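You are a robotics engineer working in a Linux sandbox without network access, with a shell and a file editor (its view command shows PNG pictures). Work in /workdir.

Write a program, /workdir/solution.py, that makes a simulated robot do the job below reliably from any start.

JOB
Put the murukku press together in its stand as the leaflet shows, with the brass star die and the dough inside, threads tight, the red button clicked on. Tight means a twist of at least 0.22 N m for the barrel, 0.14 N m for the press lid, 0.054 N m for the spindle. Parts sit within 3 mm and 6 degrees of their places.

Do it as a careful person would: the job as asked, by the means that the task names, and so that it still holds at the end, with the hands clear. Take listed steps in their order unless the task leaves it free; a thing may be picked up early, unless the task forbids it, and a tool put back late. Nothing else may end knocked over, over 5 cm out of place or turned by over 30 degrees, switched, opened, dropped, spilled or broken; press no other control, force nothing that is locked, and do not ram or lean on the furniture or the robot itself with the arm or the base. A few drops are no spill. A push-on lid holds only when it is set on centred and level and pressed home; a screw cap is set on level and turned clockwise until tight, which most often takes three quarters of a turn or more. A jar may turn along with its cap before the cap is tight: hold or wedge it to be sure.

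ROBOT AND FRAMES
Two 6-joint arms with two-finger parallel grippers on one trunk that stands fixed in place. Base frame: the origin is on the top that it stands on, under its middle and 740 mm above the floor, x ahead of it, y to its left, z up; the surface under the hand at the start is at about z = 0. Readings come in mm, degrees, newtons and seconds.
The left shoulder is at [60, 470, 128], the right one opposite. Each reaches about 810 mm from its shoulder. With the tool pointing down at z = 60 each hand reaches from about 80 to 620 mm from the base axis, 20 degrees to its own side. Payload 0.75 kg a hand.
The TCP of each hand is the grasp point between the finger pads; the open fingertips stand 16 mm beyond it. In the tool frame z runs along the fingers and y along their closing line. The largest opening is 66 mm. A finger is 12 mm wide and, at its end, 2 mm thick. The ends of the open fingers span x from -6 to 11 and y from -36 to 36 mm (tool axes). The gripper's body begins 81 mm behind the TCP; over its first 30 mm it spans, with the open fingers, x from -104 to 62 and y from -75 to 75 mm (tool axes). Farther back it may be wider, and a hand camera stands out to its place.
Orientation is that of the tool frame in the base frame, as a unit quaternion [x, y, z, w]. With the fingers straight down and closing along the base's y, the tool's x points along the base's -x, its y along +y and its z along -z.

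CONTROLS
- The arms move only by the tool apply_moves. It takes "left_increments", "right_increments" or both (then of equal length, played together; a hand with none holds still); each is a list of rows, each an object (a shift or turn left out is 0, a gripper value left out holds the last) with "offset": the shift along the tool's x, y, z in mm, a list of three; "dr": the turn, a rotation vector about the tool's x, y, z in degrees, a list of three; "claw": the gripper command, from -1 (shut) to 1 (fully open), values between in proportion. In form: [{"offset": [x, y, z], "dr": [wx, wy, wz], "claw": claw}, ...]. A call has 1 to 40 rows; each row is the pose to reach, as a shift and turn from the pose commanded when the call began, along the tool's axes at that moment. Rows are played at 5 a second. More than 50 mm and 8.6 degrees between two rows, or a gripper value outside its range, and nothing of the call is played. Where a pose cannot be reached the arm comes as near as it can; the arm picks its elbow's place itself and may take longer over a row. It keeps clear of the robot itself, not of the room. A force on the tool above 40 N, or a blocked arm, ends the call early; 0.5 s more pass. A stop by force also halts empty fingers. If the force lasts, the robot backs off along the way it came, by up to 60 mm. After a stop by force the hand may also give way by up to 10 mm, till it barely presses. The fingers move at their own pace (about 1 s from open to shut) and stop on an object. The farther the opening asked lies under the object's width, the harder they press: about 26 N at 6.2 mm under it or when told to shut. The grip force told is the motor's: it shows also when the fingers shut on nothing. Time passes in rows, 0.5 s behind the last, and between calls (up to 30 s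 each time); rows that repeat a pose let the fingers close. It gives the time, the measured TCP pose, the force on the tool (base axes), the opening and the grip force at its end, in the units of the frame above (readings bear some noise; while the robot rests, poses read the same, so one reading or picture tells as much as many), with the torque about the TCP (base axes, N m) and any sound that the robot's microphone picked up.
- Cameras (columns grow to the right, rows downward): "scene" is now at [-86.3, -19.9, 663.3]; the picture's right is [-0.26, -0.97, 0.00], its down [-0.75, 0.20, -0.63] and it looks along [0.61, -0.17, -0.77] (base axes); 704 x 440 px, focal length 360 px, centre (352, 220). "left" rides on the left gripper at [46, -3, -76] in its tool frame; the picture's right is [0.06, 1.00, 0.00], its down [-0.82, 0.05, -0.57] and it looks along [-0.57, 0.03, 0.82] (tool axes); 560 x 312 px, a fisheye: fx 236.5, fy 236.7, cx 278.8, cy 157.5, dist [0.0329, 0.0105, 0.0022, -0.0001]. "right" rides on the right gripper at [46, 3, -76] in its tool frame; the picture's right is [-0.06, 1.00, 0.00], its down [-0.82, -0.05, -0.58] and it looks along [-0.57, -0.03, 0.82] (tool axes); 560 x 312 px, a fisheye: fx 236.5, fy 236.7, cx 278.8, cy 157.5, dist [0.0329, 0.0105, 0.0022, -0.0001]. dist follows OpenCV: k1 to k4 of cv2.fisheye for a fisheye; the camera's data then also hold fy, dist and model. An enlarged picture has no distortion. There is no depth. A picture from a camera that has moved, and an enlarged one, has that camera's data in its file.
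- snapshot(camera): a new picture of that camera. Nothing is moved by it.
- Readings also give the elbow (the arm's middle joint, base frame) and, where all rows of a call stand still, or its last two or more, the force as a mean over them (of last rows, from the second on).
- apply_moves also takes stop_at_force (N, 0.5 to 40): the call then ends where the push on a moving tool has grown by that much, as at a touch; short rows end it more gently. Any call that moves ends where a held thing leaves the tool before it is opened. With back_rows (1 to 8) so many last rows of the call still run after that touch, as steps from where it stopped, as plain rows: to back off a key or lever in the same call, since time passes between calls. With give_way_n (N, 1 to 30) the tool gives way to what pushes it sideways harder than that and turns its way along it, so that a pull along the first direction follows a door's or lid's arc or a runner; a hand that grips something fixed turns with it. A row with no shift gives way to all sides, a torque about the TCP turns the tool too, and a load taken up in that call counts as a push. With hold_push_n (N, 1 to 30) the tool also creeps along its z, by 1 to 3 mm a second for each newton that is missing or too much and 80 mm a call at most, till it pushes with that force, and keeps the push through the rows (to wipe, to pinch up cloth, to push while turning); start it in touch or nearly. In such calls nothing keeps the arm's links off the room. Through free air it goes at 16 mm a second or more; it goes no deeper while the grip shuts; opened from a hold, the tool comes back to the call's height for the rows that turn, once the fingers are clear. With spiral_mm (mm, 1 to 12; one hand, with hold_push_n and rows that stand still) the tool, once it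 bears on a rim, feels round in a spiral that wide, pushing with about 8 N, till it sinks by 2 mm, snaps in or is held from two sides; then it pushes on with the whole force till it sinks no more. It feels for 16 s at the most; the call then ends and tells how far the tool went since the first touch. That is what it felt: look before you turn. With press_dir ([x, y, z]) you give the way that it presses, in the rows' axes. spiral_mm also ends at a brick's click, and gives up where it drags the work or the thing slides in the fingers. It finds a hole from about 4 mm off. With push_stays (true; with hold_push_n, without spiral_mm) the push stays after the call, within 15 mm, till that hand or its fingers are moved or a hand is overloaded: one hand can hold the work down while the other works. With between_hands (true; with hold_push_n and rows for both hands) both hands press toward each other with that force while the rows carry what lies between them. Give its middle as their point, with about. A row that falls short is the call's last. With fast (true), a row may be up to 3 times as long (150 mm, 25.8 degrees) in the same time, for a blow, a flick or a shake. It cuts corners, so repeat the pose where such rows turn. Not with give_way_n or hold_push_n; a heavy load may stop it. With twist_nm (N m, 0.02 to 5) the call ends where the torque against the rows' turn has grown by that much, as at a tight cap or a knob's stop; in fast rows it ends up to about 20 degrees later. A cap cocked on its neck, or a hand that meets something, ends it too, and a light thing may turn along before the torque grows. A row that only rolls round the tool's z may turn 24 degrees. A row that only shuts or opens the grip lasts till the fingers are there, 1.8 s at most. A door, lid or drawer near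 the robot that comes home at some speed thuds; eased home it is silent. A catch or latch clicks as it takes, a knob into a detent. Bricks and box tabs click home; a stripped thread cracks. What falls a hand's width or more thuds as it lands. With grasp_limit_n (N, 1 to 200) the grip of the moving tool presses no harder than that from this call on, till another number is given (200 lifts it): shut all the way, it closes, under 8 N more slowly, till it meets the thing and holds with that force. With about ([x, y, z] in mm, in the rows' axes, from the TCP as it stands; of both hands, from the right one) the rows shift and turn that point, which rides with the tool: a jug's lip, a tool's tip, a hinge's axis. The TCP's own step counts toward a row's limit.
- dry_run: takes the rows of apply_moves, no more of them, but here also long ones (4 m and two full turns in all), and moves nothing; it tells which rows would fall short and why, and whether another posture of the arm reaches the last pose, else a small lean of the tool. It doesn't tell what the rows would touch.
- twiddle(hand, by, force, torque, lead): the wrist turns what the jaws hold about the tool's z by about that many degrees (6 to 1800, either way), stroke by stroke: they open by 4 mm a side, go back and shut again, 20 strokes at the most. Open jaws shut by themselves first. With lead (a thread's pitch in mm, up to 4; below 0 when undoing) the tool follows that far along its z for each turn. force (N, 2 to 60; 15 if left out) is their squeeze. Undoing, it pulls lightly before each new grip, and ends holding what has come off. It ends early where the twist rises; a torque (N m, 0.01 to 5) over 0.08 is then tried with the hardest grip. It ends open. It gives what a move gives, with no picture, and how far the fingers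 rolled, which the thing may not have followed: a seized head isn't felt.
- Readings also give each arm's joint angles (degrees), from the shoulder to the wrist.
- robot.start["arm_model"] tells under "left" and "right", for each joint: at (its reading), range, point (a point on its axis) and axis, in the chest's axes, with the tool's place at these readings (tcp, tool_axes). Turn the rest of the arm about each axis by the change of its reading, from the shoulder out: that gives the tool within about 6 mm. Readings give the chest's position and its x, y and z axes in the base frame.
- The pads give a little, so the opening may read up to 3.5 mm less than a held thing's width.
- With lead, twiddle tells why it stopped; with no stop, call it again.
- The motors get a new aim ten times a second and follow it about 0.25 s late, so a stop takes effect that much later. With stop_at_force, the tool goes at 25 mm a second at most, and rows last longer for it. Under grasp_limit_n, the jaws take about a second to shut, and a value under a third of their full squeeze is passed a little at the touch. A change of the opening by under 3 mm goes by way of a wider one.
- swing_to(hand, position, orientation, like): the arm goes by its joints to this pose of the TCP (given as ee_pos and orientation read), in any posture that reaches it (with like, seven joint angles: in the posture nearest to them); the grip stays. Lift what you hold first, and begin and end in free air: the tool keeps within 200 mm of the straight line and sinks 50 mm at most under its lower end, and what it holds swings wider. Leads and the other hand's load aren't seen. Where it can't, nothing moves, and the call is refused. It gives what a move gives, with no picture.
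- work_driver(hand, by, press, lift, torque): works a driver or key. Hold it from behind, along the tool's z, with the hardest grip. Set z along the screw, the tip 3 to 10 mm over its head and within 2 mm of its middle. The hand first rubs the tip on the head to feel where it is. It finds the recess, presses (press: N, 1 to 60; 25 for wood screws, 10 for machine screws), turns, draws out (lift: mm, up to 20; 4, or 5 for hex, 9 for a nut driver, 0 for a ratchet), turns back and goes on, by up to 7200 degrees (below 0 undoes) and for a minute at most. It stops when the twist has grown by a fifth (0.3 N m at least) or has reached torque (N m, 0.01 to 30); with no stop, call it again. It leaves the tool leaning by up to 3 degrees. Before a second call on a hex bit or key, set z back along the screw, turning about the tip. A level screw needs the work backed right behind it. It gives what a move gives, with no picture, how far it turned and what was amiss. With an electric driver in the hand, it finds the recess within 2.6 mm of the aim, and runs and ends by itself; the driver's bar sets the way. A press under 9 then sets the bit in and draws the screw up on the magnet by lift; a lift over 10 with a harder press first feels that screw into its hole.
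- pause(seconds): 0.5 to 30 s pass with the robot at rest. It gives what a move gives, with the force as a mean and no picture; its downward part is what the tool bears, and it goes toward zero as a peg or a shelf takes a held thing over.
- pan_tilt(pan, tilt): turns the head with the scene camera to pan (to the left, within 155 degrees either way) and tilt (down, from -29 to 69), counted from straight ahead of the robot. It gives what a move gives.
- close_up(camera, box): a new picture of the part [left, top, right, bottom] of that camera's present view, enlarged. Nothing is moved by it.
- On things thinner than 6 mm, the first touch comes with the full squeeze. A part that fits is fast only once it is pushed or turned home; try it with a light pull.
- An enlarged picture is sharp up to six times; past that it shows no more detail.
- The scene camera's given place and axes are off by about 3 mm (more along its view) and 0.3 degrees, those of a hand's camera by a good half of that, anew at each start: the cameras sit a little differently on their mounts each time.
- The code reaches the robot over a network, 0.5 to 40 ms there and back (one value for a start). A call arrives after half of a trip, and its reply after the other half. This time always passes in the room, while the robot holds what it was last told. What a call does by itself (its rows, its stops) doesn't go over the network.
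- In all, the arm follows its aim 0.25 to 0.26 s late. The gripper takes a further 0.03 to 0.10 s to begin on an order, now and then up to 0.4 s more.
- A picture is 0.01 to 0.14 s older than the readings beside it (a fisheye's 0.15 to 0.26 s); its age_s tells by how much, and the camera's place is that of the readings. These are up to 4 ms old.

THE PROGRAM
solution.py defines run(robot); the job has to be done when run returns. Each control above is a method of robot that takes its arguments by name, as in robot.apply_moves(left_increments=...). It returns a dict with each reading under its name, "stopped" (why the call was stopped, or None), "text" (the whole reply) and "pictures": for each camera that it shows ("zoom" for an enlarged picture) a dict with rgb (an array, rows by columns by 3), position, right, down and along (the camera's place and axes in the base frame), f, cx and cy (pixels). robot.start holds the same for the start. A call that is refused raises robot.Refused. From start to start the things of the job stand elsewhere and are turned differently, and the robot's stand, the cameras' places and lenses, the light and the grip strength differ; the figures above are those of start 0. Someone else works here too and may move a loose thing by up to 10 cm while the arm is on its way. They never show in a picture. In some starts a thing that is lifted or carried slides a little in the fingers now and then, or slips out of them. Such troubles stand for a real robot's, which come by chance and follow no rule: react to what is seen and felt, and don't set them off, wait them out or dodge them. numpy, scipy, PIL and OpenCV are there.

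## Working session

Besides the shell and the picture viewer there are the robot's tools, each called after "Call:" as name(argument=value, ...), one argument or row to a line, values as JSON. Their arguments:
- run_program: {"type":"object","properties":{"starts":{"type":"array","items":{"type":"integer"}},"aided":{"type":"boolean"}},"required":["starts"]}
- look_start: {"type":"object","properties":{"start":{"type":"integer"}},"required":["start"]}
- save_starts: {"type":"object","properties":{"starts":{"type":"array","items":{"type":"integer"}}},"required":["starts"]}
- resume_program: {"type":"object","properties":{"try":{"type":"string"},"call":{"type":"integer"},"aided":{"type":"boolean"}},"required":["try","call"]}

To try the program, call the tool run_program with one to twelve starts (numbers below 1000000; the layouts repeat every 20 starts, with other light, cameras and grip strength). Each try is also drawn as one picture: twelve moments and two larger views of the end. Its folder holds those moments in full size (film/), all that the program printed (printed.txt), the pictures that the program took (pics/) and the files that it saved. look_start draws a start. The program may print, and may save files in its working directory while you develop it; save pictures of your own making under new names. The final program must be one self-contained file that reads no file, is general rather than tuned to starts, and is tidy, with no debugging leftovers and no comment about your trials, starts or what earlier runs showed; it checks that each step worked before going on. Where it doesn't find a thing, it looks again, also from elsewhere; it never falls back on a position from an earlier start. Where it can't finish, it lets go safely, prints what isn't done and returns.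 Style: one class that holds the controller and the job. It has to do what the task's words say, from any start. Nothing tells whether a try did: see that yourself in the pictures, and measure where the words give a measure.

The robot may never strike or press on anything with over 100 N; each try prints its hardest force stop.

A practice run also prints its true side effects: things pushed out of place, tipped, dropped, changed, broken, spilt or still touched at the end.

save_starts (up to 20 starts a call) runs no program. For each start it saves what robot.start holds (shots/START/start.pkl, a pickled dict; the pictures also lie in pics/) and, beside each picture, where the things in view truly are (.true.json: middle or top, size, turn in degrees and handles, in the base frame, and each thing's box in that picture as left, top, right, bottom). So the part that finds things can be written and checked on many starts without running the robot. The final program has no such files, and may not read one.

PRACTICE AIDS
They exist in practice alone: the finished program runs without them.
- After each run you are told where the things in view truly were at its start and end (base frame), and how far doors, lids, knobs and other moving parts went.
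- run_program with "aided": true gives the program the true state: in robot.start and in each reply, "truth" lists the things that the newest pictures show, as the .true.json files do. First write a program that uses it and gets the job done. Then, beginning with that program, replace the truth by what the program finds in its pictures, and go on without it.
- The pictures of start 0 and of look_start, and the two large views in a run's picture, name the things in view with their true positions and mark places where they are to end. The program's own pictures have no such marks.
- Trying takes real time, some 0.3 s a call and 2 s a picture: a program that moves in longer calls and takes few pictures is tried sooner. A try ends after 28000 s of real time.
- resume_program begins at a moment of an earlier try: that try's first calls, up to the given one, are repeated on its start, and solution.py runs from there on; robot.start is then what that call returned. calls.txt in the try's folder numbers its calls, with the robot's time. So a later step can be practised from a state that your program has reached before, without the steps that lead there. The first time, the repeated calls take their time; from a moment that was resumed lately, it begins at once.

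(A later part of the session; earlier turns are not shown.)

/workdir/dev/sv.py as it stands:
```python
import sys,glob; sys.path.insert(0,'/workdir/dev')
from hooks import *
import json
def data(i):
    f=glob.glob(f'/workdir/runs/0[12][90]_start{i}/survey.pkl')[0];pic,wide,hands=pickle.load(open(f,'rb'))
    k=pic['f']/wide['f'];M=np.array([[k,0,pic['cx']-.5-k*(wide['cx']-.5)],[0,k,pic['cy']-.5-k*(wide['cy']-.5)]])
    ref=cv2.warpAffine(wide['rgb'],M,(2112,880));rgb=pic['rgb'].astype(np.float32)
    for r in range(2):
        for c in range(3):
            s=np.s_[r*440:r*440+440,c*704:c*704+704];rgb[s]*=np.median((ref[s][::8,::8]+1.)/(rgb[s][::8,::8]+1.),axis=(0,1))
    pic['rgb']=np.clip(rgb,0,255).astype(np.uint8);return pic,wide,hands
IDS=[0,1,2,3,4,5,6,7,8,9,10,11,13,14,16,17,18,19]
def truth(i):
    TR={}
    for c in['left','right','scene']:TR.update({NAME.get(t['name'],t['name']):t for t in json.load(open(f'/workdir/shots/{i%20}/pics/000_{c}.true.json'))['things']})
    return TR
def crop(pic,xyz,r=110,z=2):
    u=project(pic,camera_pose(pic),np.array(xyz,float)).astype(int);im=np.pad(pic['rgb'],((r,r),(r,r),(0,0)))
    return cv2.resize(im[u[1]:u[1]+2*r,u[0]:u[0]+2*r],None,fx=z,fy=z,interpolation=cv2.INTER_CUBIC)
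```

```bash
'''+grab("ground","    def resting(")+grab("resting","    def free_pixels(")+grab("free_pixels","    def spot(")+'''    def spot(self, picture, camera, name, tilts):
        """How well a part is met where it fits the picture best, tipped by one of the tilts, and its pose there."""
        free, middle, size = self.free_pixels(picture, camera), CORES[name].mean(0), np.ptp(CORES[name], axis=0).max()
        patches = (tint(picture, COLOURS[name]) * free > 0.5).astype(np.uint8)
        _, _, boxes, centres = cv2.connectedComponentsWithStats(cv2.morphologyEx(patches, cv2.MORPH_OPEN, np.ones((3, 3))))
        found = []
        for (left, top, width, height, area), centre in zip(boxes[1:], centres[1:]):
            place = at_height(picture, camera, centre, BOARD_TOP)
            scale = picture["f"] / np.linalg.norm(place - camera[:3, 3])
            if area < 0.04 * (size * scale) ** 2 or max(width, height) > 250 * scale or not 0 < place[0] < 750:
                continue
            pace = max(3, int(size * scale / 20))
            moves = np.mgrid[left - 2 * pace:left + width + 2 * pace:pace, top - 2 * pace:top + height + 2 * pace:pace]
            moves = moves.reshape(2, -1).T - centre
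            for attitude in attitudes(name, tilts):
                pose = self.resting(picture, camera, name, attitude, centre)
                merit = slide_over(picture, camera, name, pose, moves, free)
                found.append((merit.max(), attitude, centre + moves[merit.argmax()]))
        screens = [(SHAPES[other], [pose], 1.0) for other, pose in self.things.items() if other != "board"]
        best = 0.0, None
        for _, attitude, pixel in sorted(found, key=lambda one: -one[0])[:4]:
            pose, upright = self.resting(picture, camera, name, attitude, pixel) @ shift(*middle), tilt_of(attitude) < 1
            link = unknown(pose, (4, 4, 0.1), (0, 0, 8)) if upright else unknown(pose, 3, 8)
            bodies = {name: (SHAPES[name], [link, shift(*-middle)])}
            met, _ = fit_edges([picture], [camera], bodies, screens, (4, 3, 2, 2, 1.5, 1))[name]
            pose = product(bodies[name][1])
            merit = met * slide_over(picture, camera, name, pose, np.zeros((1, 2)), free)[0] * (1 if upright else 0.85)
            best = max(best, (merit, pose), key=lambda one: one[0])
        return best

    # ------------------------------------------------------------ looking with a hand

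'''+grab("wide_picture","    def finger_screen(")+'''    def look(self, hand, focus=None, loose=0.0, wide=True, slid=0.3):
        """Find the hand's true pose, that of the focus and that of the held part from the hand's camera.

        The focus may be loose mm off its known place, the held part slid mm off its known grip.
        """
        arm, tool = self.arms[hand], self.belief(hand)
        eye = [tool, arm.mount]
        bodies = {name: (SHAPES[name], self.loose_pose(name, loose if name == focus else None))
                  for name in self.things if name != "leaflet"}
        screens = [(SHAPES["leaflet"], [self.things["leaflet"]], 8.0), (fingers(arm.opening), [tool], 1.2)]
        load = [(SHAPES[arm.held], [tool, arm.grip], 1.0 + slid)] if arm.held else []
        pictures = []
        if wide:
            pictures.append(self.wide_picture(hand))
            self.shake_down(pictures[0], eye, tool, bodies, screens + load)
            fit_edges(pictures, eye, bodies, screens + load, (4, 3, 2, 2))
        if focus:
            subject = carry(self.things[focus], self.telling_points(focus))
            if arm.held:
                subject = np.vstack([subject, carry(tool.pose @ arm.grip, self.telling_points(arm.held, True))])
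            pictures.append(self.close_picture(hand, product(eye), subject))
        if arm.held:
            for leeway_mm in (slid, 3.0, 8.0):
                pinch = unknown(shift(*PINCH), (leeway_mm, 0.4, leeway_mm), 0.5 + leeway_mm * np.array([1, 2, 1]))
                held = {arm.held: (SHAPES[arm.held], [tool, pinch, shift(*-PINCH) @ arm.grip])}
                self.shake_down(pictures[-1], eye, pinch, held, screens)
                if fit_edges(pictures[-1:], [product(eye)], {arm.held: (SHAPES[arm.held], [tool.pose, *held[arm.held][1][1:]])},
                             screens, (1.5, 1, 0.6))[arm.held][0] > 0.75:
                    break
            load = [(*held[arm.held], 1.0)]
        if focus and loose:
            others = [(*body, 0.0) for name, body in bodies.items() if name != focus and name in self.built]
            self.shake_down(pictures[-1], eye, bodies[focus][1][0], {focus: bodies[focus]}, screens + load + others)
        elif not wide:
            self.shake_down(pictures[-1], eye, tool, bodies, screens + load)
        if arm.held:
            bodies.update(held)
        met = fit_edges(pictures, eye, bodies, screens, (2, 1.5, 1.2, 1, 0.8, 0.6, 0.6))
        self.seen, self.met = pictures[-1], met
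        if focus in STEPS and focus not in self.built and met[focus][0] < 0.55:
            del self.things[focus]
            raise Trouble(f"the {focus} is not where it was")
        if arm.held and met[arm.held][0] < 0.5:
            raise Trouble(f"the {arm.held} has shifted in the fingers")
        self.learn(hand, tool)
        if focus and loose:
            self.things[focus] = product(bodies[focus][1])
        if arm.held:
            arm.grip = product(held[arm.held][1][1:])

    @staticmethod
'''+grab("shake_down","    def loose_pose(")+'''    def loose_pose(self, name, loose):
        """A thing's pose as a chain to be fitted; without loose it serves as a landmark."""
        pose, middle = self.things[name], SKINS[name].mean(0) * [0, 0, 1]
        if loose:
            spin = 2 * loose if name in ("cup", "crank") else 0
            return [unknown(pose @ shift(*middle), loose, (1.5 * loose, 1.5 * loose, spin)), shift(*-middle)]
        if loose == 0 or name in self.built:
            return [unknown(pose, 0.2, (0.1, 0.1, 0.5))]
        if tilt_of(pose) > 1:
            return [unknown(pose, 1.5, 3)]
        return [unknown(pose, (1, 1, 0.1), (0, 0, 0.2 if name == "board" else 2))]

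    @staticmethod
'''+grab("telling_points","    # ---")+'''    def find_flats(self, hand):
        """Find how the spindle's hexagon is turned in the picture just taken."""
        shape, spin = SHAPES["spindle"], unknown(np.eye(4), 0.2, (0, 0, 18))
        eye, bodies = [self.pose(hand) @ self.arms[hand].mount], {"flats": (shape[3:4], [self.things["spindle"], spin])}
        screens = [(shape[4:], [self.things["spindle"]], 0.3), (fingers(self.arms[hand].opening), [self.pose(hand)], 1.2)]
        self.shake_down(self.seen, eye, spin, bodies, screens)
        self.met = fit_edges([self.seen], eye, bodies, screens, (0.6, 0.4, 0.4, 0.3))
        self.things["spindle"] = self.things["spindle"] @ turn(2, yaw_of(spin.pose))

    # ------------------------------------------------------------ planning

'''+grab("strain","    def clearance(")+'''    def floor(self, points):
        """The height of the board or the table under each point, erring on the high side."""
        if "board" not in self.things:
            return np.full(len(points), BOARD_TOP)
        return BOARD_TOP * inside(SHAPES["board"], carry(inv(self.things["board"]), points) * [1, 1, 0] - UP, 6.0)

    @staticmethod
    def obstacles(things):
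        return np.vstack([np.zeros((0, 3))] + [carry(pose, SKINS[name]) for name, pose in things.items()
                                               if name not in ("board", "mat")])

    def clearance(self, hand, pose, opening, points, load=None):
        """Roughly the gap in mm from the hand, with its forearm and its load, to the points and the floor."""
        forearm = link_frames(hand, joints_for(hand, pose))[3]
        parts = [(solid, pose) for solid in fingers(round(opening)) + PALM] + [(FOREARM, forearm)]
        if load:
            parts.append((WRAPS[load[0]], pose @ load[1]))
        gap = 30.0
        for k, (solid, frame) in enumerate(parts):
            corners = carry(frame, solid.corners)
            near = points[((points > corners.min(0) - 30) & (points < corners.max(0) + 30)).all(1)]
            if len(near):
                gap = min(gap, (carry(inv(frame), near) @ solid.planes[:, :3].T + solid.planes[:, 3]).max(1).min())
            if corners[:, 2].min() < BOARD_TOP + 35:
                height = (corners[:, 2] - self.floor(corners)).min()
                gap = min(gap, 4 * height + 10 if k < 2 else height - 3)
        return gap

'''+grab("raised","    def travel(")+'''    def leaned(self, hand, pose, point):
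        """The pose leaned away from the shoulder about a point of the tool, as far as the reach demands."""
        pivot = carry(pose, point)
        outward = np.degrees(np.arctan2(*(pivot - shoulder(hand))[1::-1]))
        nudge = shift(*pivot) @ turn(2, outward) @ turn(1, -0.5) @ turn(2, -outward) @ shift(*-pivot)
        for _ in range(60):
            if self.reading(hand, pose)[2] > JOINT_LOW[2] - 4:
                break
            pose = nudge @ pose
        return pose

    def travel(self, hand, goal, opening=None):
        """Go to the goal on the lowest arc that clears everything."""
        arm, start, points = self.arms[hand], self.pose(hand), self.obstacles(self.things)
        load = (arm.held, arm.grip) if arm.held else None
        width, best = max(arm.opening, opening or 0), (-np.inf, None)
        for z in np.arange(min(start[2, 3], goal[2, 3], 390), 400, 25):
            ends = [joints_for(hand, self.raised(hand, pose, z)) for pose in (start, goal)]
            count = 2 + int(np.abs(ends[1] - ends[0]) @ LEVER / 45)
            arc = [tool_pose(hand, joints) for joints in np.linspace(*ends, count)]
            gap = min(self.clearance(hand, pose, width, points, load) for pose in arc)
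            if gap > best[0] + 1:
                best = gap, arc
            if gap >= 20:
                break
        self.move(hand, *best[1], goal, opening=opening)

    def cheapest(self, hand, name, choices, opening):
        """Of (tool pose, part pose) choices for gripping or releasing, the cheapest: its cost and its index."""
        others = self.obstacles({other: pose for other, pose in self.things.items() if other != name})
        strains = [self.strain(hand, tool) for tool, _ in choices]
        best = np.inf, None
        for k in np.argsort(strains):
            if strains[k] >= best[0]:
                break
            tool, place = choices[k]
            backed, points = tool @ shift(0, 0, -45), np.vstack([others, carry(place, SKINS[name])])
            cost = max(strains[k], self.strain(hand, backed), self.strain(hand, shift(0, 0, 25) @ tool))
            if cost < best[0]:
                gap = min(self.clearance(hand, pose, opening, points) for pose in (tool, backed))
                if gap > 1:
                    best = min(best, (cost + 3 * max(1 - gap / 12, 0), k), key=lambda one: one[0])
        return best

    def plan_carry(self, name, source, places, grasp, pitches):
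        """The cheapest way for one hand to take a part from source to one of the places."""
        best, opening = SimpleNamespace(cost=np.inf), self.gape(grasp.width)
        tips = np.vstack([finger.corners[:4] for finger in fingers(round(opening))])
        for pitch, hand in itertools.product(sorted(pitches, key=lambda pitch: abs(pitch - 10)), SIDE):
            slant = (abs(pitch - 10) / 25) ** 2
            for sides in [[side] for side in grasp.sides] if len(grasp.sides) < 3 or grasp.site[0, 3] else [grasp.sides]:
                if slant >= best.cost:
                    break
                tools = [source @ grasp.site @ pointing(side, pitch) @ shift(*-PINCH) for side in sides]
                lows = [(carry(tool, tips)[:, 2] - self.floor(carry(tool, tips))).min() for tool in tools]
                tools = [shift(0, 0, np.clip(1 - low, 0, 6)) @ tool for tool, low in zip(tools, lows)]
                taking, k = self.cheapest(hand, name, [(tool, source) for tool in tools], opening)
                if slant + taking < best.cost:
                    grip = inv(tools[k]) @ source
                    setting, k = self.cheapest(hand, name, [(place @ inv(grip), place) for place in places], opening - 8)
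                    if slant + taking + setting < best.cost:
                        best = SimpleNamespace(cost=slant + taking + setting, hand=hand, grip=grip, place=places[k],
                                               width=grasp.width)
        return best

    @staticmethod
    def gape(width):
        return min(width + 22, 66)

    def rest(self, name):
        """Where a part lies when it has been put in, before it is screwed down."""
        frame = self.things["stand"] @ shift(0, 0, STEPS[name].rest)
        return frame @ turn(2, yaw_of(inv(frame) @ self.things["spindle"])) if name == "crank" else frame

    def places_aside(self, name):
        """Poses for a part on a free patch of the board, as near to both arms as there is one."""
        if name == "spindle":
            return [self.things["holder"] @ shift(0, 0, 28) @ turn(2, yaw) for yaw in ANY]
        others = {other: pose for other, pose in self.things.items() if other != name}
        points = np.vstack([self.obstacles(others), carry(self.things["mat"], SKINS["mat"])])
        spots = carry(self.things["board"], np.mgrid[-160:100:20, -300:300:20, 0:1].reshape(3, -1).T)
        room = np.array([np.linalg.norm((points - spot)[:, :2], axis=1).min() for spot in spots])
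        room[self.ground(spots) > BOARD_TOP + 1] = 0
        far = np.max([np.linalg.norm(spots - shoulder(hand), axis=1) for hand in SIDE], axis=0)
        spot = spots[np.argmin(far + 8 * np.maximum(75 - room, 0))]
        centre = shift(-32 if name == "crank" else 0)
        return [shift(*spot) @ turn(2, yaw) @ centre for yaw in ANY]

    def plan_bringing(self, name):
        """The plan that takes a part to its place; where that is awkward, one that first stands it up elsewhere."""
        how, source = STEPS[name], self.things[name]
        places = [self.rest(name) @ shift(0, 0, how.hover) @ turn(2, yaw) for yaw in how.turns]
        pitches = range(0, how.steepest + 1, 10)
        plan = self.plan_carry(name, source, places, how.grasp, pitches)
        if plan.cost > 7:
            aside = self.places_aside(name)
            if name == "crank":
                costs = np.array([self.plan_carry(name, place, places, how.grasp, pitches).cost for place in aside[::2]])
                aside = [place for place, cost in zip(aside[::2], costs) if cost <= costs.min() + 1.5]
            relays = [self.plan_carry(name, source, aside, grasp, range(-60, 61, 10)) for grasp in (how.righting, how.grasp) if grasp]
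            relay = min(relays, key=lambda one: one.cost)
            if relay.cost < np.inf and (plan.cost == np.inf or apart(source, relay.place)[0] > 80):
                return relay, False
        if plan.cost == np.inf:
            raise Trouble(f"there is no way to grip the {name}")
        return plan, True

    # ------------------------------------------------------------ handling

    def park(self, hand):
        if not self.arms[hand].parked:
            self.travel(hand, shift(300, -480 * SIDE[hand], 240) @ pointing(0, 10), opening=None if self.arms[hand].held else 66)
            self.arms[hand].parked = True

    def clear_for(self, hand):
        self.park(next(other for other in SIDE if other != hand))

    def nearer_hand(self):
        return min(SIDE, key=lambda hand: np.linalg.norm(self.things["stand"][:3, 3] - shoulder(hand)))

    def take(self, name, plan):
        """Pick a part up, going by sight."""
        hand, arm, was = plan.hand, self.arms[plan.hand], self.things[name]
        site = carry(inv(plan.grip), PINCH)

        def grasp(back):
            change = self.things[name] @ inv(was)
            tool = (change if tilt_of(change) > 6 else turn(2, yaw_of(change))) @ was @ inv(plan.grip)
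            return shift(*carry(self.things[name], site) - carry(tool, PINCH)) @ tool @ shift(0, 0, -back)

        between_fingers = carry(plan.grip, SKINS[name])
        depth = PINCH[2] - between_fingers[np.abs(between_fingers[:, 0] - PINCH[0]) < 25, 2].min()
        self.clear_for(hand)
        self.travel(hand, grasp(depth + 45), opening=self.gape(plan.width))
        self.look(hand, name, loose=3)
        self.move(hand, grasp(depth + 14), speed=15)
        self.look(hand, name, loose=1.5 * (tilt_of(was) > 3), wide=False)
        for _ in range(5):
            self.move(hand, grasp(0), speed=8)
            self.look(hand, name, wide=False)
            if np.abs(carry(inv(self.pose(hand)) @ grasp(0), PINCH) - PINCH).max() < 1.6:
                break
        if depth < 0:
            self.bear(hand, 2)
        self.jaws(hand, 0, grasp_limit_n=STEPS[name].squeeze)
        if not -4.5 < arm.opening - plan.width < 2.5:
            raise Trouble(f"the fingers missed the {name}")
        arm.held, arm.width, arm.grip = name, arm.opening, inv(self.pose(hand)) @ self.things.pop(name)
        arm.grip = shift(0, -carry(arm.grip, site)[1], 0) @ arm.grip
        self.move(hand, self.leaned(hand, shift(0, 0, 35) @ self.pose(hand), PINCH), speed=12)

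    def bring(self, hand, place, onto):
        """Carry the held part to a little over a place, and see how it lies in the fingers."""
        tool = place @ inv(self.arms[hand].grip)
        self.travel(hand, self.raised(hand, tool, tool[2, 3] + 22))
        self.look(hand, onto, slid=2)

    def held_miss(self, hand, onto, goal):
        """How far the held part's foot is seen to lie beside and above the goal."""
        self.look(hand, onto, wide=onto is None)
        miss = (self.pose(hand) @ self.arms[hand].grip - goal)[:3, 3]
        return np.hypot(*miss[:2]), miss[2]

    def aim(self, hand, onto, goal, within=1.2, tries=3):
        """Bring the held part to the goal by sight; tells whether it got there."""
        arm = self.arms[hand]
        for _ in range(tries):
            self.move(hand, goal @ inv(arm.grip), speed=8)
            self.settle(hand, goal @ inv(arm.grip), arm.grip[:3, 3], within=0.7 * within, tries=5)
            beside, above = self.held_miss(hand, onto, goal)
            if beside < within and abs(above) < 2.5:
                return True
        return False

    def feed(self, hand, onto, place, hover, down, sunk, within=2.0):
        """Lower the held part into an opening, and try again from above while it lands on the rim."""
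        arm = self.arms[hand]
        for _ in range(10):
            self.aim(hand, onto, shift(0, 0, hover) @ place)
            self.move(hand, shift(0, 0, down) @ place @ inv(arm.grip), speed=max(3, (hover - down) / 6), touch=True)
            if down < 0:
                self.bear(hand, 2)
            beside, above = self.held_miss(hand, onto, place)
            if above < sunk and beside < within:
                return
        raise Trouble(f"the {arm.held} does not go into the {onto}")

    def let_go(self, hand, lands=None):
        """Open the fingers and draw back; a held part is taken to land at that height."""
        arm = self.arms[hand]
        if (np.abs(arm.slack) > STICTION + 0.3).any():
            self.bear(hand, 0)
        if arm.held:
            pose = self.things[arm.held] = self.pose(hand) @ arm.grip
            pose[2, 3] = pose[2, 3] if lands is None else lands
        arm.held = None
        self.jaws(hand, min(arm.opening + 15, 66))
        self.move(hand, self.leaned(hand, self.pose(hand) @ shift(0, 0, -45), PINCH), speed=12)

    def set_aside(self, hand, place=None):
        """Stand the held part up on the board, or in its holder."""
        arm = self.arms[hand]
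        name = arm.held
        if place is None:
            places = self.places_aside(name)
            _, k = self.cheapest(hand, name, [(place @ inv(arm.grip), place) for place in places], arm.opening + 14)
            place = places[k or 0]
        if name == "spindle":
            self.bring(hand, place, "holder")
            self.feed(hand, "holder", shift(0, 0, -28) @ place, 28, 10, 18, 3.0)
        else:
            self.bring(hand, place, None)
            self.move(hand, shift(0, 0, 5) @ place @ inv(arm.grip), speed=8)
            self.look(hand)
            self.move(hand, shift(0, 0, -2) @ place @ inv(arm.grip), speed=3, touch=True)
            self.bear(hand, 2)
        self.let_go(hand, BOARD_TOP)
        self.look(hand, name, loose=3)

    # ------------------------------------------------------------ the steps

    def put_in(self, name):
        """Carry a part to its place in the press and leave it there; returns the hand that did."""
        how = STEPS[name]
        for _ in range(3):
            plan, direct = self.plan_bringing(name)
            self.take(name, plan)
            if direct:
                break
            self.set_aside(plan.hand, plan.place)
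        else:
            raise Trouble(f"the {name} does not get within reach")
        hand, place = plan.hand, shift(0, 0, -how.hover) @ plan.place
        self.bring(hand, plan.place, how.onto)
        if name == "star die":
            self.hold_over_cup(hand, plan.place)
        else:
            self.feed(hand, how.onto, place, how.hover, how.down, how.sunk, 3.5 if name in ("dough", "piston") else 2.0)
        if name == "spindle":
            self.start_thread(hand, place)
        elif name == "crank":
            self.seat_crank(hand, place)
        elif name == "button":
            self.click_button(hand, place)
        self.let_go(hand, place[2, 3])
        return hand

    def hold_over_cup(self, hand, place):
        """Hold the die in the middle of the cup's mouth, with the fingertips just clear of the rim."""
        arm = self.arms[hand]
        tips = carry(place @ inv(arm.grip), fingers(arm.opening)[0].corners[:4])[:, 2].min()
        rim = self.things["cup"][2, 3] + 24
        if not self.aim(hand, "cup", shift(0, 0, max(rim + 2 - tips, -3)) @ place, 1.0, 8):
            raise Trouble("the die does not come to lie over the cup")

    def twist_held(self, hand, place, degrees, force):
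        """Turn the held part clockwise about the upright through its place, bearing down on it."""
        arm = self.arms[hand]
        now = self.pose(hand) @ arm.grip
        goal = shift(*place[:2, 3], now[2, 3] - 1) @ turn(2, yaw_of(now) - degrees)
        self.move(hand, goal @ inv(arm.grip), speed=3, touch=True)
        self.bear(hand, force)

    def start_thread(self, hand, place):
        """Turn the spindle in till it stands by itself, as a light pull shows."""
        for _ in range(4):
            self.twist_held(hand, place, 11, 2)
            self.look(hand, "lid", wide=False)
        self.turned["spindle"] = 0.0
        _, before = self.held_miss(hand, "lid", place)
        self.bear(hand, -3)
        _, after = self.held_miss(hand, "lid", place)
        if after - before > 3:
            raise Trouble("the spindle's thread has not caught")
        self.bear(hand, 0)

    def seat_crank(self, hand, place):
        """Work the crank down over the spindle's hexagon and push it home."""
        arm = self.arms[hand]
        for offset in (0, 0, 7, -7, 0, 14, -14, 21, -21, 28, 0, 7, -7, 0):
            goal = place @ turn(2, offset)
            self.aim(hand, "spindle", shift(0, 0, 14) @ goal, 1.0, 2)
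            self.move(hand, shift(0, 0, 6) @ goal @ inv(arm.grip), speed=3, touch=True)
            self.bear(hand, 3)
            if self.held_miss(hand, "spindle", place)[1] < 8:
                for force in (4, 6, 8):
                    self.bear(hand, force)
                if self.held_miss(hand, "spindle", place)[1] < 3:
                    return
        raise Trouble("the crank does not go onto the hexagon")

    def click_button(self, hand, place):
        """Press the button down on its pin till it clicks."""
        for force in (3, 5, 7, 9, 11, 13, 15):
            self.bear(hand, force)
            if "snap" in self.reply["text"] or "click" in self.reply["text"]:
                return
        if self.held_miss(hand, "spindle", place)[1] > 2:
            raise Trouble("the button does not click on")

    def over(self, hand, name, roll, back=0.0):
        """The tool's pose for turning a threaded part, upright as far as the reach allows."""
        how = THREADS[name]
        point = self.things[name][:3, 3] + (how.height + back) * UP
        outward = np.degrees(np.arctan2(*(point - shoulder(hand))[1::-1]))
        tool = shift(*point) @ pointing(outward, 0) @ shift(0, 0, -how.depth)
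        return self.leaned(hand, tool, how.depth * UP) @ turn(2, roll)

    def screw(self, name):
        """Screw a part down stroke by stroke till it is tight; returns the hand that did."""
        how, hand = THREADS[name], self.nearer_hand()
        arm, clear = self.arms[hand], SKINS[name][:, 2].max() - how.height - how.depth + 32
        home = self.rest(name)[2, 3] - how.travel
        self.clear_for(hand)
        self.travel(hand, self.over(hand, name, 0, clear), opening=how.opening)
        self.look(hand, name)
        self.move(hand, self.over(hand, name, 0, clear / 2), speed=10)
        self.look(hand, name, wide=False)
        self.move(hand, self.over(hand, name, 0), speed=8)
        for _ in range(12):
            self.roll(hand, -150 - self.rolled(hand))
            for _ in range(4):
                self.look(hand, name, wide=False)
                if self.settle(hand, self.over(hand, name, -150), how.depth * UP, 1.6, 3.0, 0):
                    break
                self.settle(hand, self.over(hand, name, -150), how.depth * UP, 0.9, 2.5, 4)
            self.jaws(hand, 0, grasp_limit_n=200)
            tight = self.stroke(hand, name)
            self.jaws(hand, how.opening)
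            self.things[name][2, 3] = max(self.rest(name)[2, 3] - how.pitch * self.turned[name] / 360, home)
            if tight:
                self.things[name][2, 3] = home
                break
        self.move(hand, self.over(hand, name, self.rolled(hand), clear), speed=10)
        self.roll(hand, -self.rolled(hand))
        if not tight:
            raise Trouble(f"the {name} does not get tight")
        return hand

    def stroke(self, hand, name):
        """Turn the gripped part on; where it has run home, add twist by small steps. Tells whether it is tight."""
        how, start, tight = THREADS[name], self.rolled(hand), False
        while not tight and self.rolled(hand) < 120:
            if not self.roll(hand, 140 - self.rolled(hand), 8.0, twist_nm=how.stop):
                break
            for _ in range(24):
                self.send(hand, [{"dr": [0, 0, 0.8]}] * 3)
                tight = self.reply[hand + "_torque"][2] > how.tight
                if tight:
                    break
        self.turned[name] += self.rolled(hand) - start
        return tight

    def check(self, hand, name, height=0.0):
        """See that a part sits that high over its rest in the press, or else learn where it is."""
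        goal = shift(0, 0, height) @ self.rest(name)
        self.look(hand, name, loose=2)
        middle = SKINS[name].mean(0) * [0, 0, 1]
        miss = carry(self.things[name], middle) - carry(goal, middle)
        self.miss = miss, tilt_of(self.things[name])
        if np.hypot(*miss[:2]) > 3 or abs(miss[2]) > 3 or tilt_of(self.things[name]) > 4.5:
            raise Trouble(f"the {name} does not sit right")
        self.things[name] = goal @ turn(2, yaw_of(inv(goal) @ self.things[name]))

    def fit(self, name):
        """Do the leaflet's step for one part."""
        if name not in self.things:
            self.search(name)
        if self.turned.get(name, 0) < 90:
            hand = self.put_in(name)
            if name != "dough":
                self.check(hand, name)
        if name in THREADS:
            hand = self.screw(name)
            self.check(hand, name, -THREADS[name].travel)
        if name == "spindle":
            self.find_flats(hand)
        self.built.append(name)

    def recover(self):
        """After a trouble, put down what is still held and get the hands clear."""
        for hand, arm in self.arms.items():
            if arm.held and arm.opening > arm.width - 4:
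                self.move(hand, self.leaned(hand, shift(0, 0, 30) @ self.pose(hand), PINCH), speed=10)
                self.set_aside(hand)
            elif not arm.parked:
                arm.held = None
                self.let_go(hand)

    def attempt(self, action, *arguments):
        """Do something, over again after each trouble; tells whether it got done."""
        for tried in range(6):
            try:
                if tried:
                    self.recover()
                action(*arguments)
                return True
            except (Trouble, self.robot.Refused) as trouble:
                print(trouble)
        return False

    def prepare(self):
        for hand in SIDE:
            self.park(hand)
            self.calibrate_mount(hand)
        self.survey()
        for hand in SIDE:
            self.look(hand)

    def finish(self):
        self.recover()
        for hand in SIDE:
            self.park(hand)

    def run(self):
        if self.attempt(self.prepare):
            for name in STEPS:
                if not self.attempt(self.fit, name):
                    break
        self.attempt(self.finish)
        left = [name for name in STEPS if name not in self.built]
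        print("Not done: " + ", ".join(left) if left else "The press is put together.")


def run(robot):
    PressAssembler(robot).run()
'''
head=head.replace("from functools import lru_cache","import itertools\nfrom functools import lru_cache")
head=head.replace('''def outline_of(''','''def resampled(picture, lens, size):
    """A pinhole picture as another lens at the same place would give it."""
    scale = lens["f"] / picture["f"]
    offset = [lens[key] - 0.5 - scale * (picture[key] - 0.5) for key in ("cx", "cy")]
    return cv2.warpAffine(picture["rgb"], np.c_[scale * np.eye(2), offset], size, borderMode=cv2.BORDER_REPLICATE)


def attitudes(name, tilts):
    """The ways in which a part may be turned when it is tipped by one of the tilts."""
    for tilt in tilts:
        yaws = range(0, 360, 10) if name == "crank" else range(0, 360, 20) if tilt % 180 else [0]
        spins = range(0, 60, 20 if tilt % 180 else 10) if name in ("cup", "stand") else [0]
        for yaw, spin in itertools.product(yaws, spins):
            yield turn(2, yaw) @ turn(0, tilt) @ turn(2, spin)


def outline_of(''')
head=head.replace('''COLOURS = {"stand"''','''SKINS["leaflet"] = np.array([(x, y, 265 * (x + 96) / 181) for x in range(-96, 90, 15) for y in range(-210, 211, 21)])
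COLOURS = {"stand"''')
open('press.py','w').write(head+job)
E
cat > dev/t_survey.py <<'E'
from sv import *
class Off(PressAssembler):
    def __init__(s):
        s.things={};s.built=['stand'];s.arms={h:SimpleNamespace(error=np.zeros(18),held=None) for h in SIDE}
    def spot(s,p,c,n,t):
        r=super().spot(p,c,n,t);s.m=getattr(s,'m',{});s.m[n]=r[0];return r
def centre(n,P):return carry(P,(corners_of(SHAPES[n]).min(0)+corners_of(SHAPES[n]).max(0))/2)
if __name__=='__main__':
  for i in [int(a) for a in sys.argv[1:]] or IDS:
    t0=time.process_time();s=Off();p=data(i)[0];T=truth(i)
    cam=s.find_board(p);s.find_parts(p,cam);d=centre('stand',s.things['stand'])-T['stand']['centre']
    out=f'{i} off {d[:2].round()} byaw {yaw_of(s.things["board"]):.1f} {yaw_of(s.things["stand"])%60:.1f} b-s {(s.things["board"]-s.things["stand"])[:2,3].round(1)}'
    for n in STEPS:
        P=s.things.get(n);out+=f' |{n[:3]} {s.m[n]:.1f}'+(' NONE' if P is None else f' e{np.linalg.norm(centre(n,P)-d-T[n]["centre"]):.0f}'+(f' t{tilt_of(P):.0f}/{T[n]["tilt"]}' if tilt_of(P)>1 or T[n]['tilt'] else '') if n in T else ' ?')
    print(out,f'{time.process_time()-t0:.0f}s',flush=True);pickle.dump(s.things,open(f'/workdir/tmp/things{i}.pkl','wb'))
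E
(PYTHONPATH=dev python3 dev/t_survey.py 0 1 2 3 4 5 6 7 8 > tmp/s1.txt 2>&1 &  PYTHONPATH=dev python3 dev/t_survey.py 9 10 11 13 14 16 17 18 19 > tmp/s2.txt 2>&1; wait); cat tmp/s1.txt tmp/s2.txt
```

```text
Traceback (most recent call last):
  File "/workdir/dev/t_survey.py", line 1, in <module>
    from sv import *
  File "/workdir/dev/sv.py", line 2, in <module>
    from hooks import *
  File "/workdir/dev/hooks.py", line 3, in <module>
    import numpy as np, cv2, press
ModuleNotFoundError: No module named 'cv2'
Traceback (most recent call last):
  File "/workdir/dev/t_survey.py", line 1, in <module>
    from sv import *
  File "/workdir/dev/sv.py", line 2, in <module>
    from hooks import *
  File "/workdir/dev/hooks.py", line 3, in <module>
    import numpy as np, cv2, press
ModuleNotFoundError: No module named 'cv2'
```

```bash
cd /workdir; export OMP_NUM_THREADS=1 OPENBLAS_NUM_THREADS=1; (python3 dev/t_survey.py 0 1 2 3 4 5 6 7 8 > tmp/s1.txt 2>&1 &  python3 dev/t_survey.py 9 10 11 13 14 16 17 18 19 > tmp/s2.txt 2>&1; wait); cat tmp/s1.txt tmp/s2.txt
```

```text
0 off [-0. -0.] byaw 0.1 29.7 b-s [-0.7 -1.2] |cup 0.9 e0 |sta 0.8 e1 |bar 0.8 e1 |dou 1.0 e4 |pis 0.5 e9 t39/0 |lid 1.2 e1 |spi 0.6 e2 |cra 0.4 e5 t91/87 |but 1.3 e1 25s
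1 off [-1. -1.] byaw 0.2 30.3 b-s [-0.3 -0.7] |cup 0.8 e1 t18/18 |sta 0.9 e2 |bar 0.9 e1 |dou 1.2 e3 |pis 1.2 e2 |lid 1.3 e1 |spi 0.6 e2 |cra 1.0 e3 |but 1.2 e2 25s
2 off [3. 1.] byaw 0.1 30.1 b-s [-0.4 -0.7] |cup 0.5 e0 |sta 0.8 e1 |bar 0.9 e1 |dou 1.0 e4 |pis 0.8 e1 t27/31 |lid 1.0 e1 |spi 0.6 e2 |cra 0.7 e3 |but 1.1 e1 37s
3 off [2. 0.] byaw 0.2 30.1 b-s [-0.2 -0.7] |cup 0.9 e1 t0/4 |sta 0.9 e1 |bar 1.0 e1 |dou 1.0 e4 |pis 0.5 e1 |lid 1.2 e2 |spi 0.6 e2 |cra 0.8 e1 |but 1.2 e2 18s
4 off [-2.  1.] byaw 0.1 30.2 b-s [-0.4 -0.7] |cup 1.0 e1 |sta 0.9 e1 |bar 1.0 e1 |dou 1.0 e3 |pis 1.0 e1 |lid 1.1 e2 |spi 0.7 e2 |cra 1.0 e1 |but 0.0 NONE 9s
5 off [ 1. -3.] byaw -0.0 30.1 b-s [-0.4 -0.6] |cup 0.6 e1 |sta 0.9 e1 |bar 1.0 e2 |dou 1.1 e3 |pis 1.0 e3 |lid 1.2 e1 |spi 0.7 e1 |cra 1.0 e2 |but 1.3 e0 21s
6 off [ 0. -3.] byaw -0.1 31.1 b-s [-0.3 -0.5] |cup 0.9 e1 |sta 0.9 e1 |bar 0.9 e1 |dou 1.1 e4 |pis 1.0 e1 |lid 1.1 e0 |spi 0.7 e1 |cra 0.7 e1 |but 1.2 e0 21s
7 off [ 1. -3.] byaw -0.0 30.1 b-s [-0.2 -0.5] |cup 0.6 e1 |sta 0.7 e1 |bar 0.9 e1 |dou 1.1 e3 |pis 0.9 e2 |lid 1.1 e0 |spi 0.6 e1 |cra 0.8 e2 |but 0.8 e1 t0/11 22s
8 off [4. 1.] byaw 0.3 30.3 b-s [-0.4 -0.7] |cup 1.0 e1 |sta 0.9 e2 |bar 1.0 e1 |dou 1.2 e4 |pis 1.1 e4 |lid 1.1 e3 |spi 0.6 e2 |cra 1.0 e3 |but 1.3 e1 16s
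9 off [ 2. -0.] byaw 0.2 30.3 b-s [-0.4 -0.7] |cup 1.0 e0 |sta 0.9 e1 |bar 1.0 e1 |dou 1.1 e5 |pis 1.2 e2 |lid 1.2 e1 |spi 0.7 e2 |cra 0.9 e2 |but 1.4 e0 21s
10 off [-1.  1.] byaw 0.2 30.3 b-s [-0.3 -0.2] |cup 0.9 e1 |sta 0.9 e2 |bar 1.0 e1 |dou 1.0 e3 |pis 1.0 e3 |lid 1.2 e1 |spi 0.3 NONE |cra 0.8 e2 |but 1.2 e1 19s
11 off [ 1. -2.] byaw 0.0 30.0 b-s [-0.2 -0.7] |cup 0.9 e1 |sta 0.8 e1 |bar 0.5 e2 t91/90 |dou 1.0 e3 |pis 1.1 e3 |lid 0.9 e1 |spi 0.6 e1 |cra 0.8 e1 |but 1.2 e0 18s
13 off [-0. -2.] byaw 0.0 30.0 b-s [-0.3 -0.5] |cup 0.9 e1 |sta 0.9 e1 |bar 0.8 e1 |dou 1.0 e4 |pis 0.8 e6 t40/40 |lid 0.9 e0 |spi 0.5 e1 |cra 0.8 e2 |but 1.1 e1 23s
14 off [-2.  2.] byaw 0.2 30.2 b-s [-0.4 -0.6] |cup 1.0 e1 |sta 1.0 e2 |bar 0.9 e1 |dou 1.1 e3 |pis 0.8 e6 t42/42 |lid 1.2 e2 |spi 0.5 e2 |cra 0.6 e1 |but 1.2 e2 22s
16 off [4. 3.] byaw 0.5 30.5 b-s [-0.4 -0.5] |cup 0.9 e3 |sta 0.9 e2 |bar 0.9 e1 |dou 0.9 e6 |pis 1.1 e4 |lid 0.7 e8 t156/0 |spi 0.7 e3 |cra 0.9 e3 |but 1.2 e2 11s
17 off [1. 1.] byaw -0.0 30.0 b-s [-0.3 -0.6] |cup 0.8 e1 |sta 0.9 e1 |bar 0.8 e1 |dou 1.1 e3 |pis 1.0 e1 |lid 1.2 e1 |spi 0.7 e1 |cra 0.7 e2 |but 1.1 e1 10s
18 off [ 1. -1.] byaw -0.0 29.8 b-s [-0.1 -0.6] |cup 1.0 e0 |sta 1.0 e1 |bar 0.9 e1 |dou 1.1 e3 |pis 1.1 e2 |lid 1.0 e8 t154/25 |spi 0.7 e1 |cra 0.7 e2 |but 1.2 e0 9s
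19 off [ 3. -4.] byaw -0.1 30.0 b-s [-0.3 -0.7] |cup 0.7 e1 |sta 1.0 e1 |bar 0.9 e2 |dou 1.1 e3 |pis 1.2 e2 |lid 1.2 e1 |spi 0.7 e1 |cra 0.9 e2 |but 1.3 e0 15s
```

```bash
cd /workdir; ls; ls dev; wc -l press.py
```

```text
__pycache__
dev
pics
press.py
runs
shots
solution.py
start0
tmp
__pycache__
exp_to_spindle.py
hooks.py
kin.py
log.txt
looks.txt
plot.py
press_v1.py
sh.py
shapes.py
sv.py
t_spot.py
t_survey.py
util.py
vis.py
1521 press.py
```

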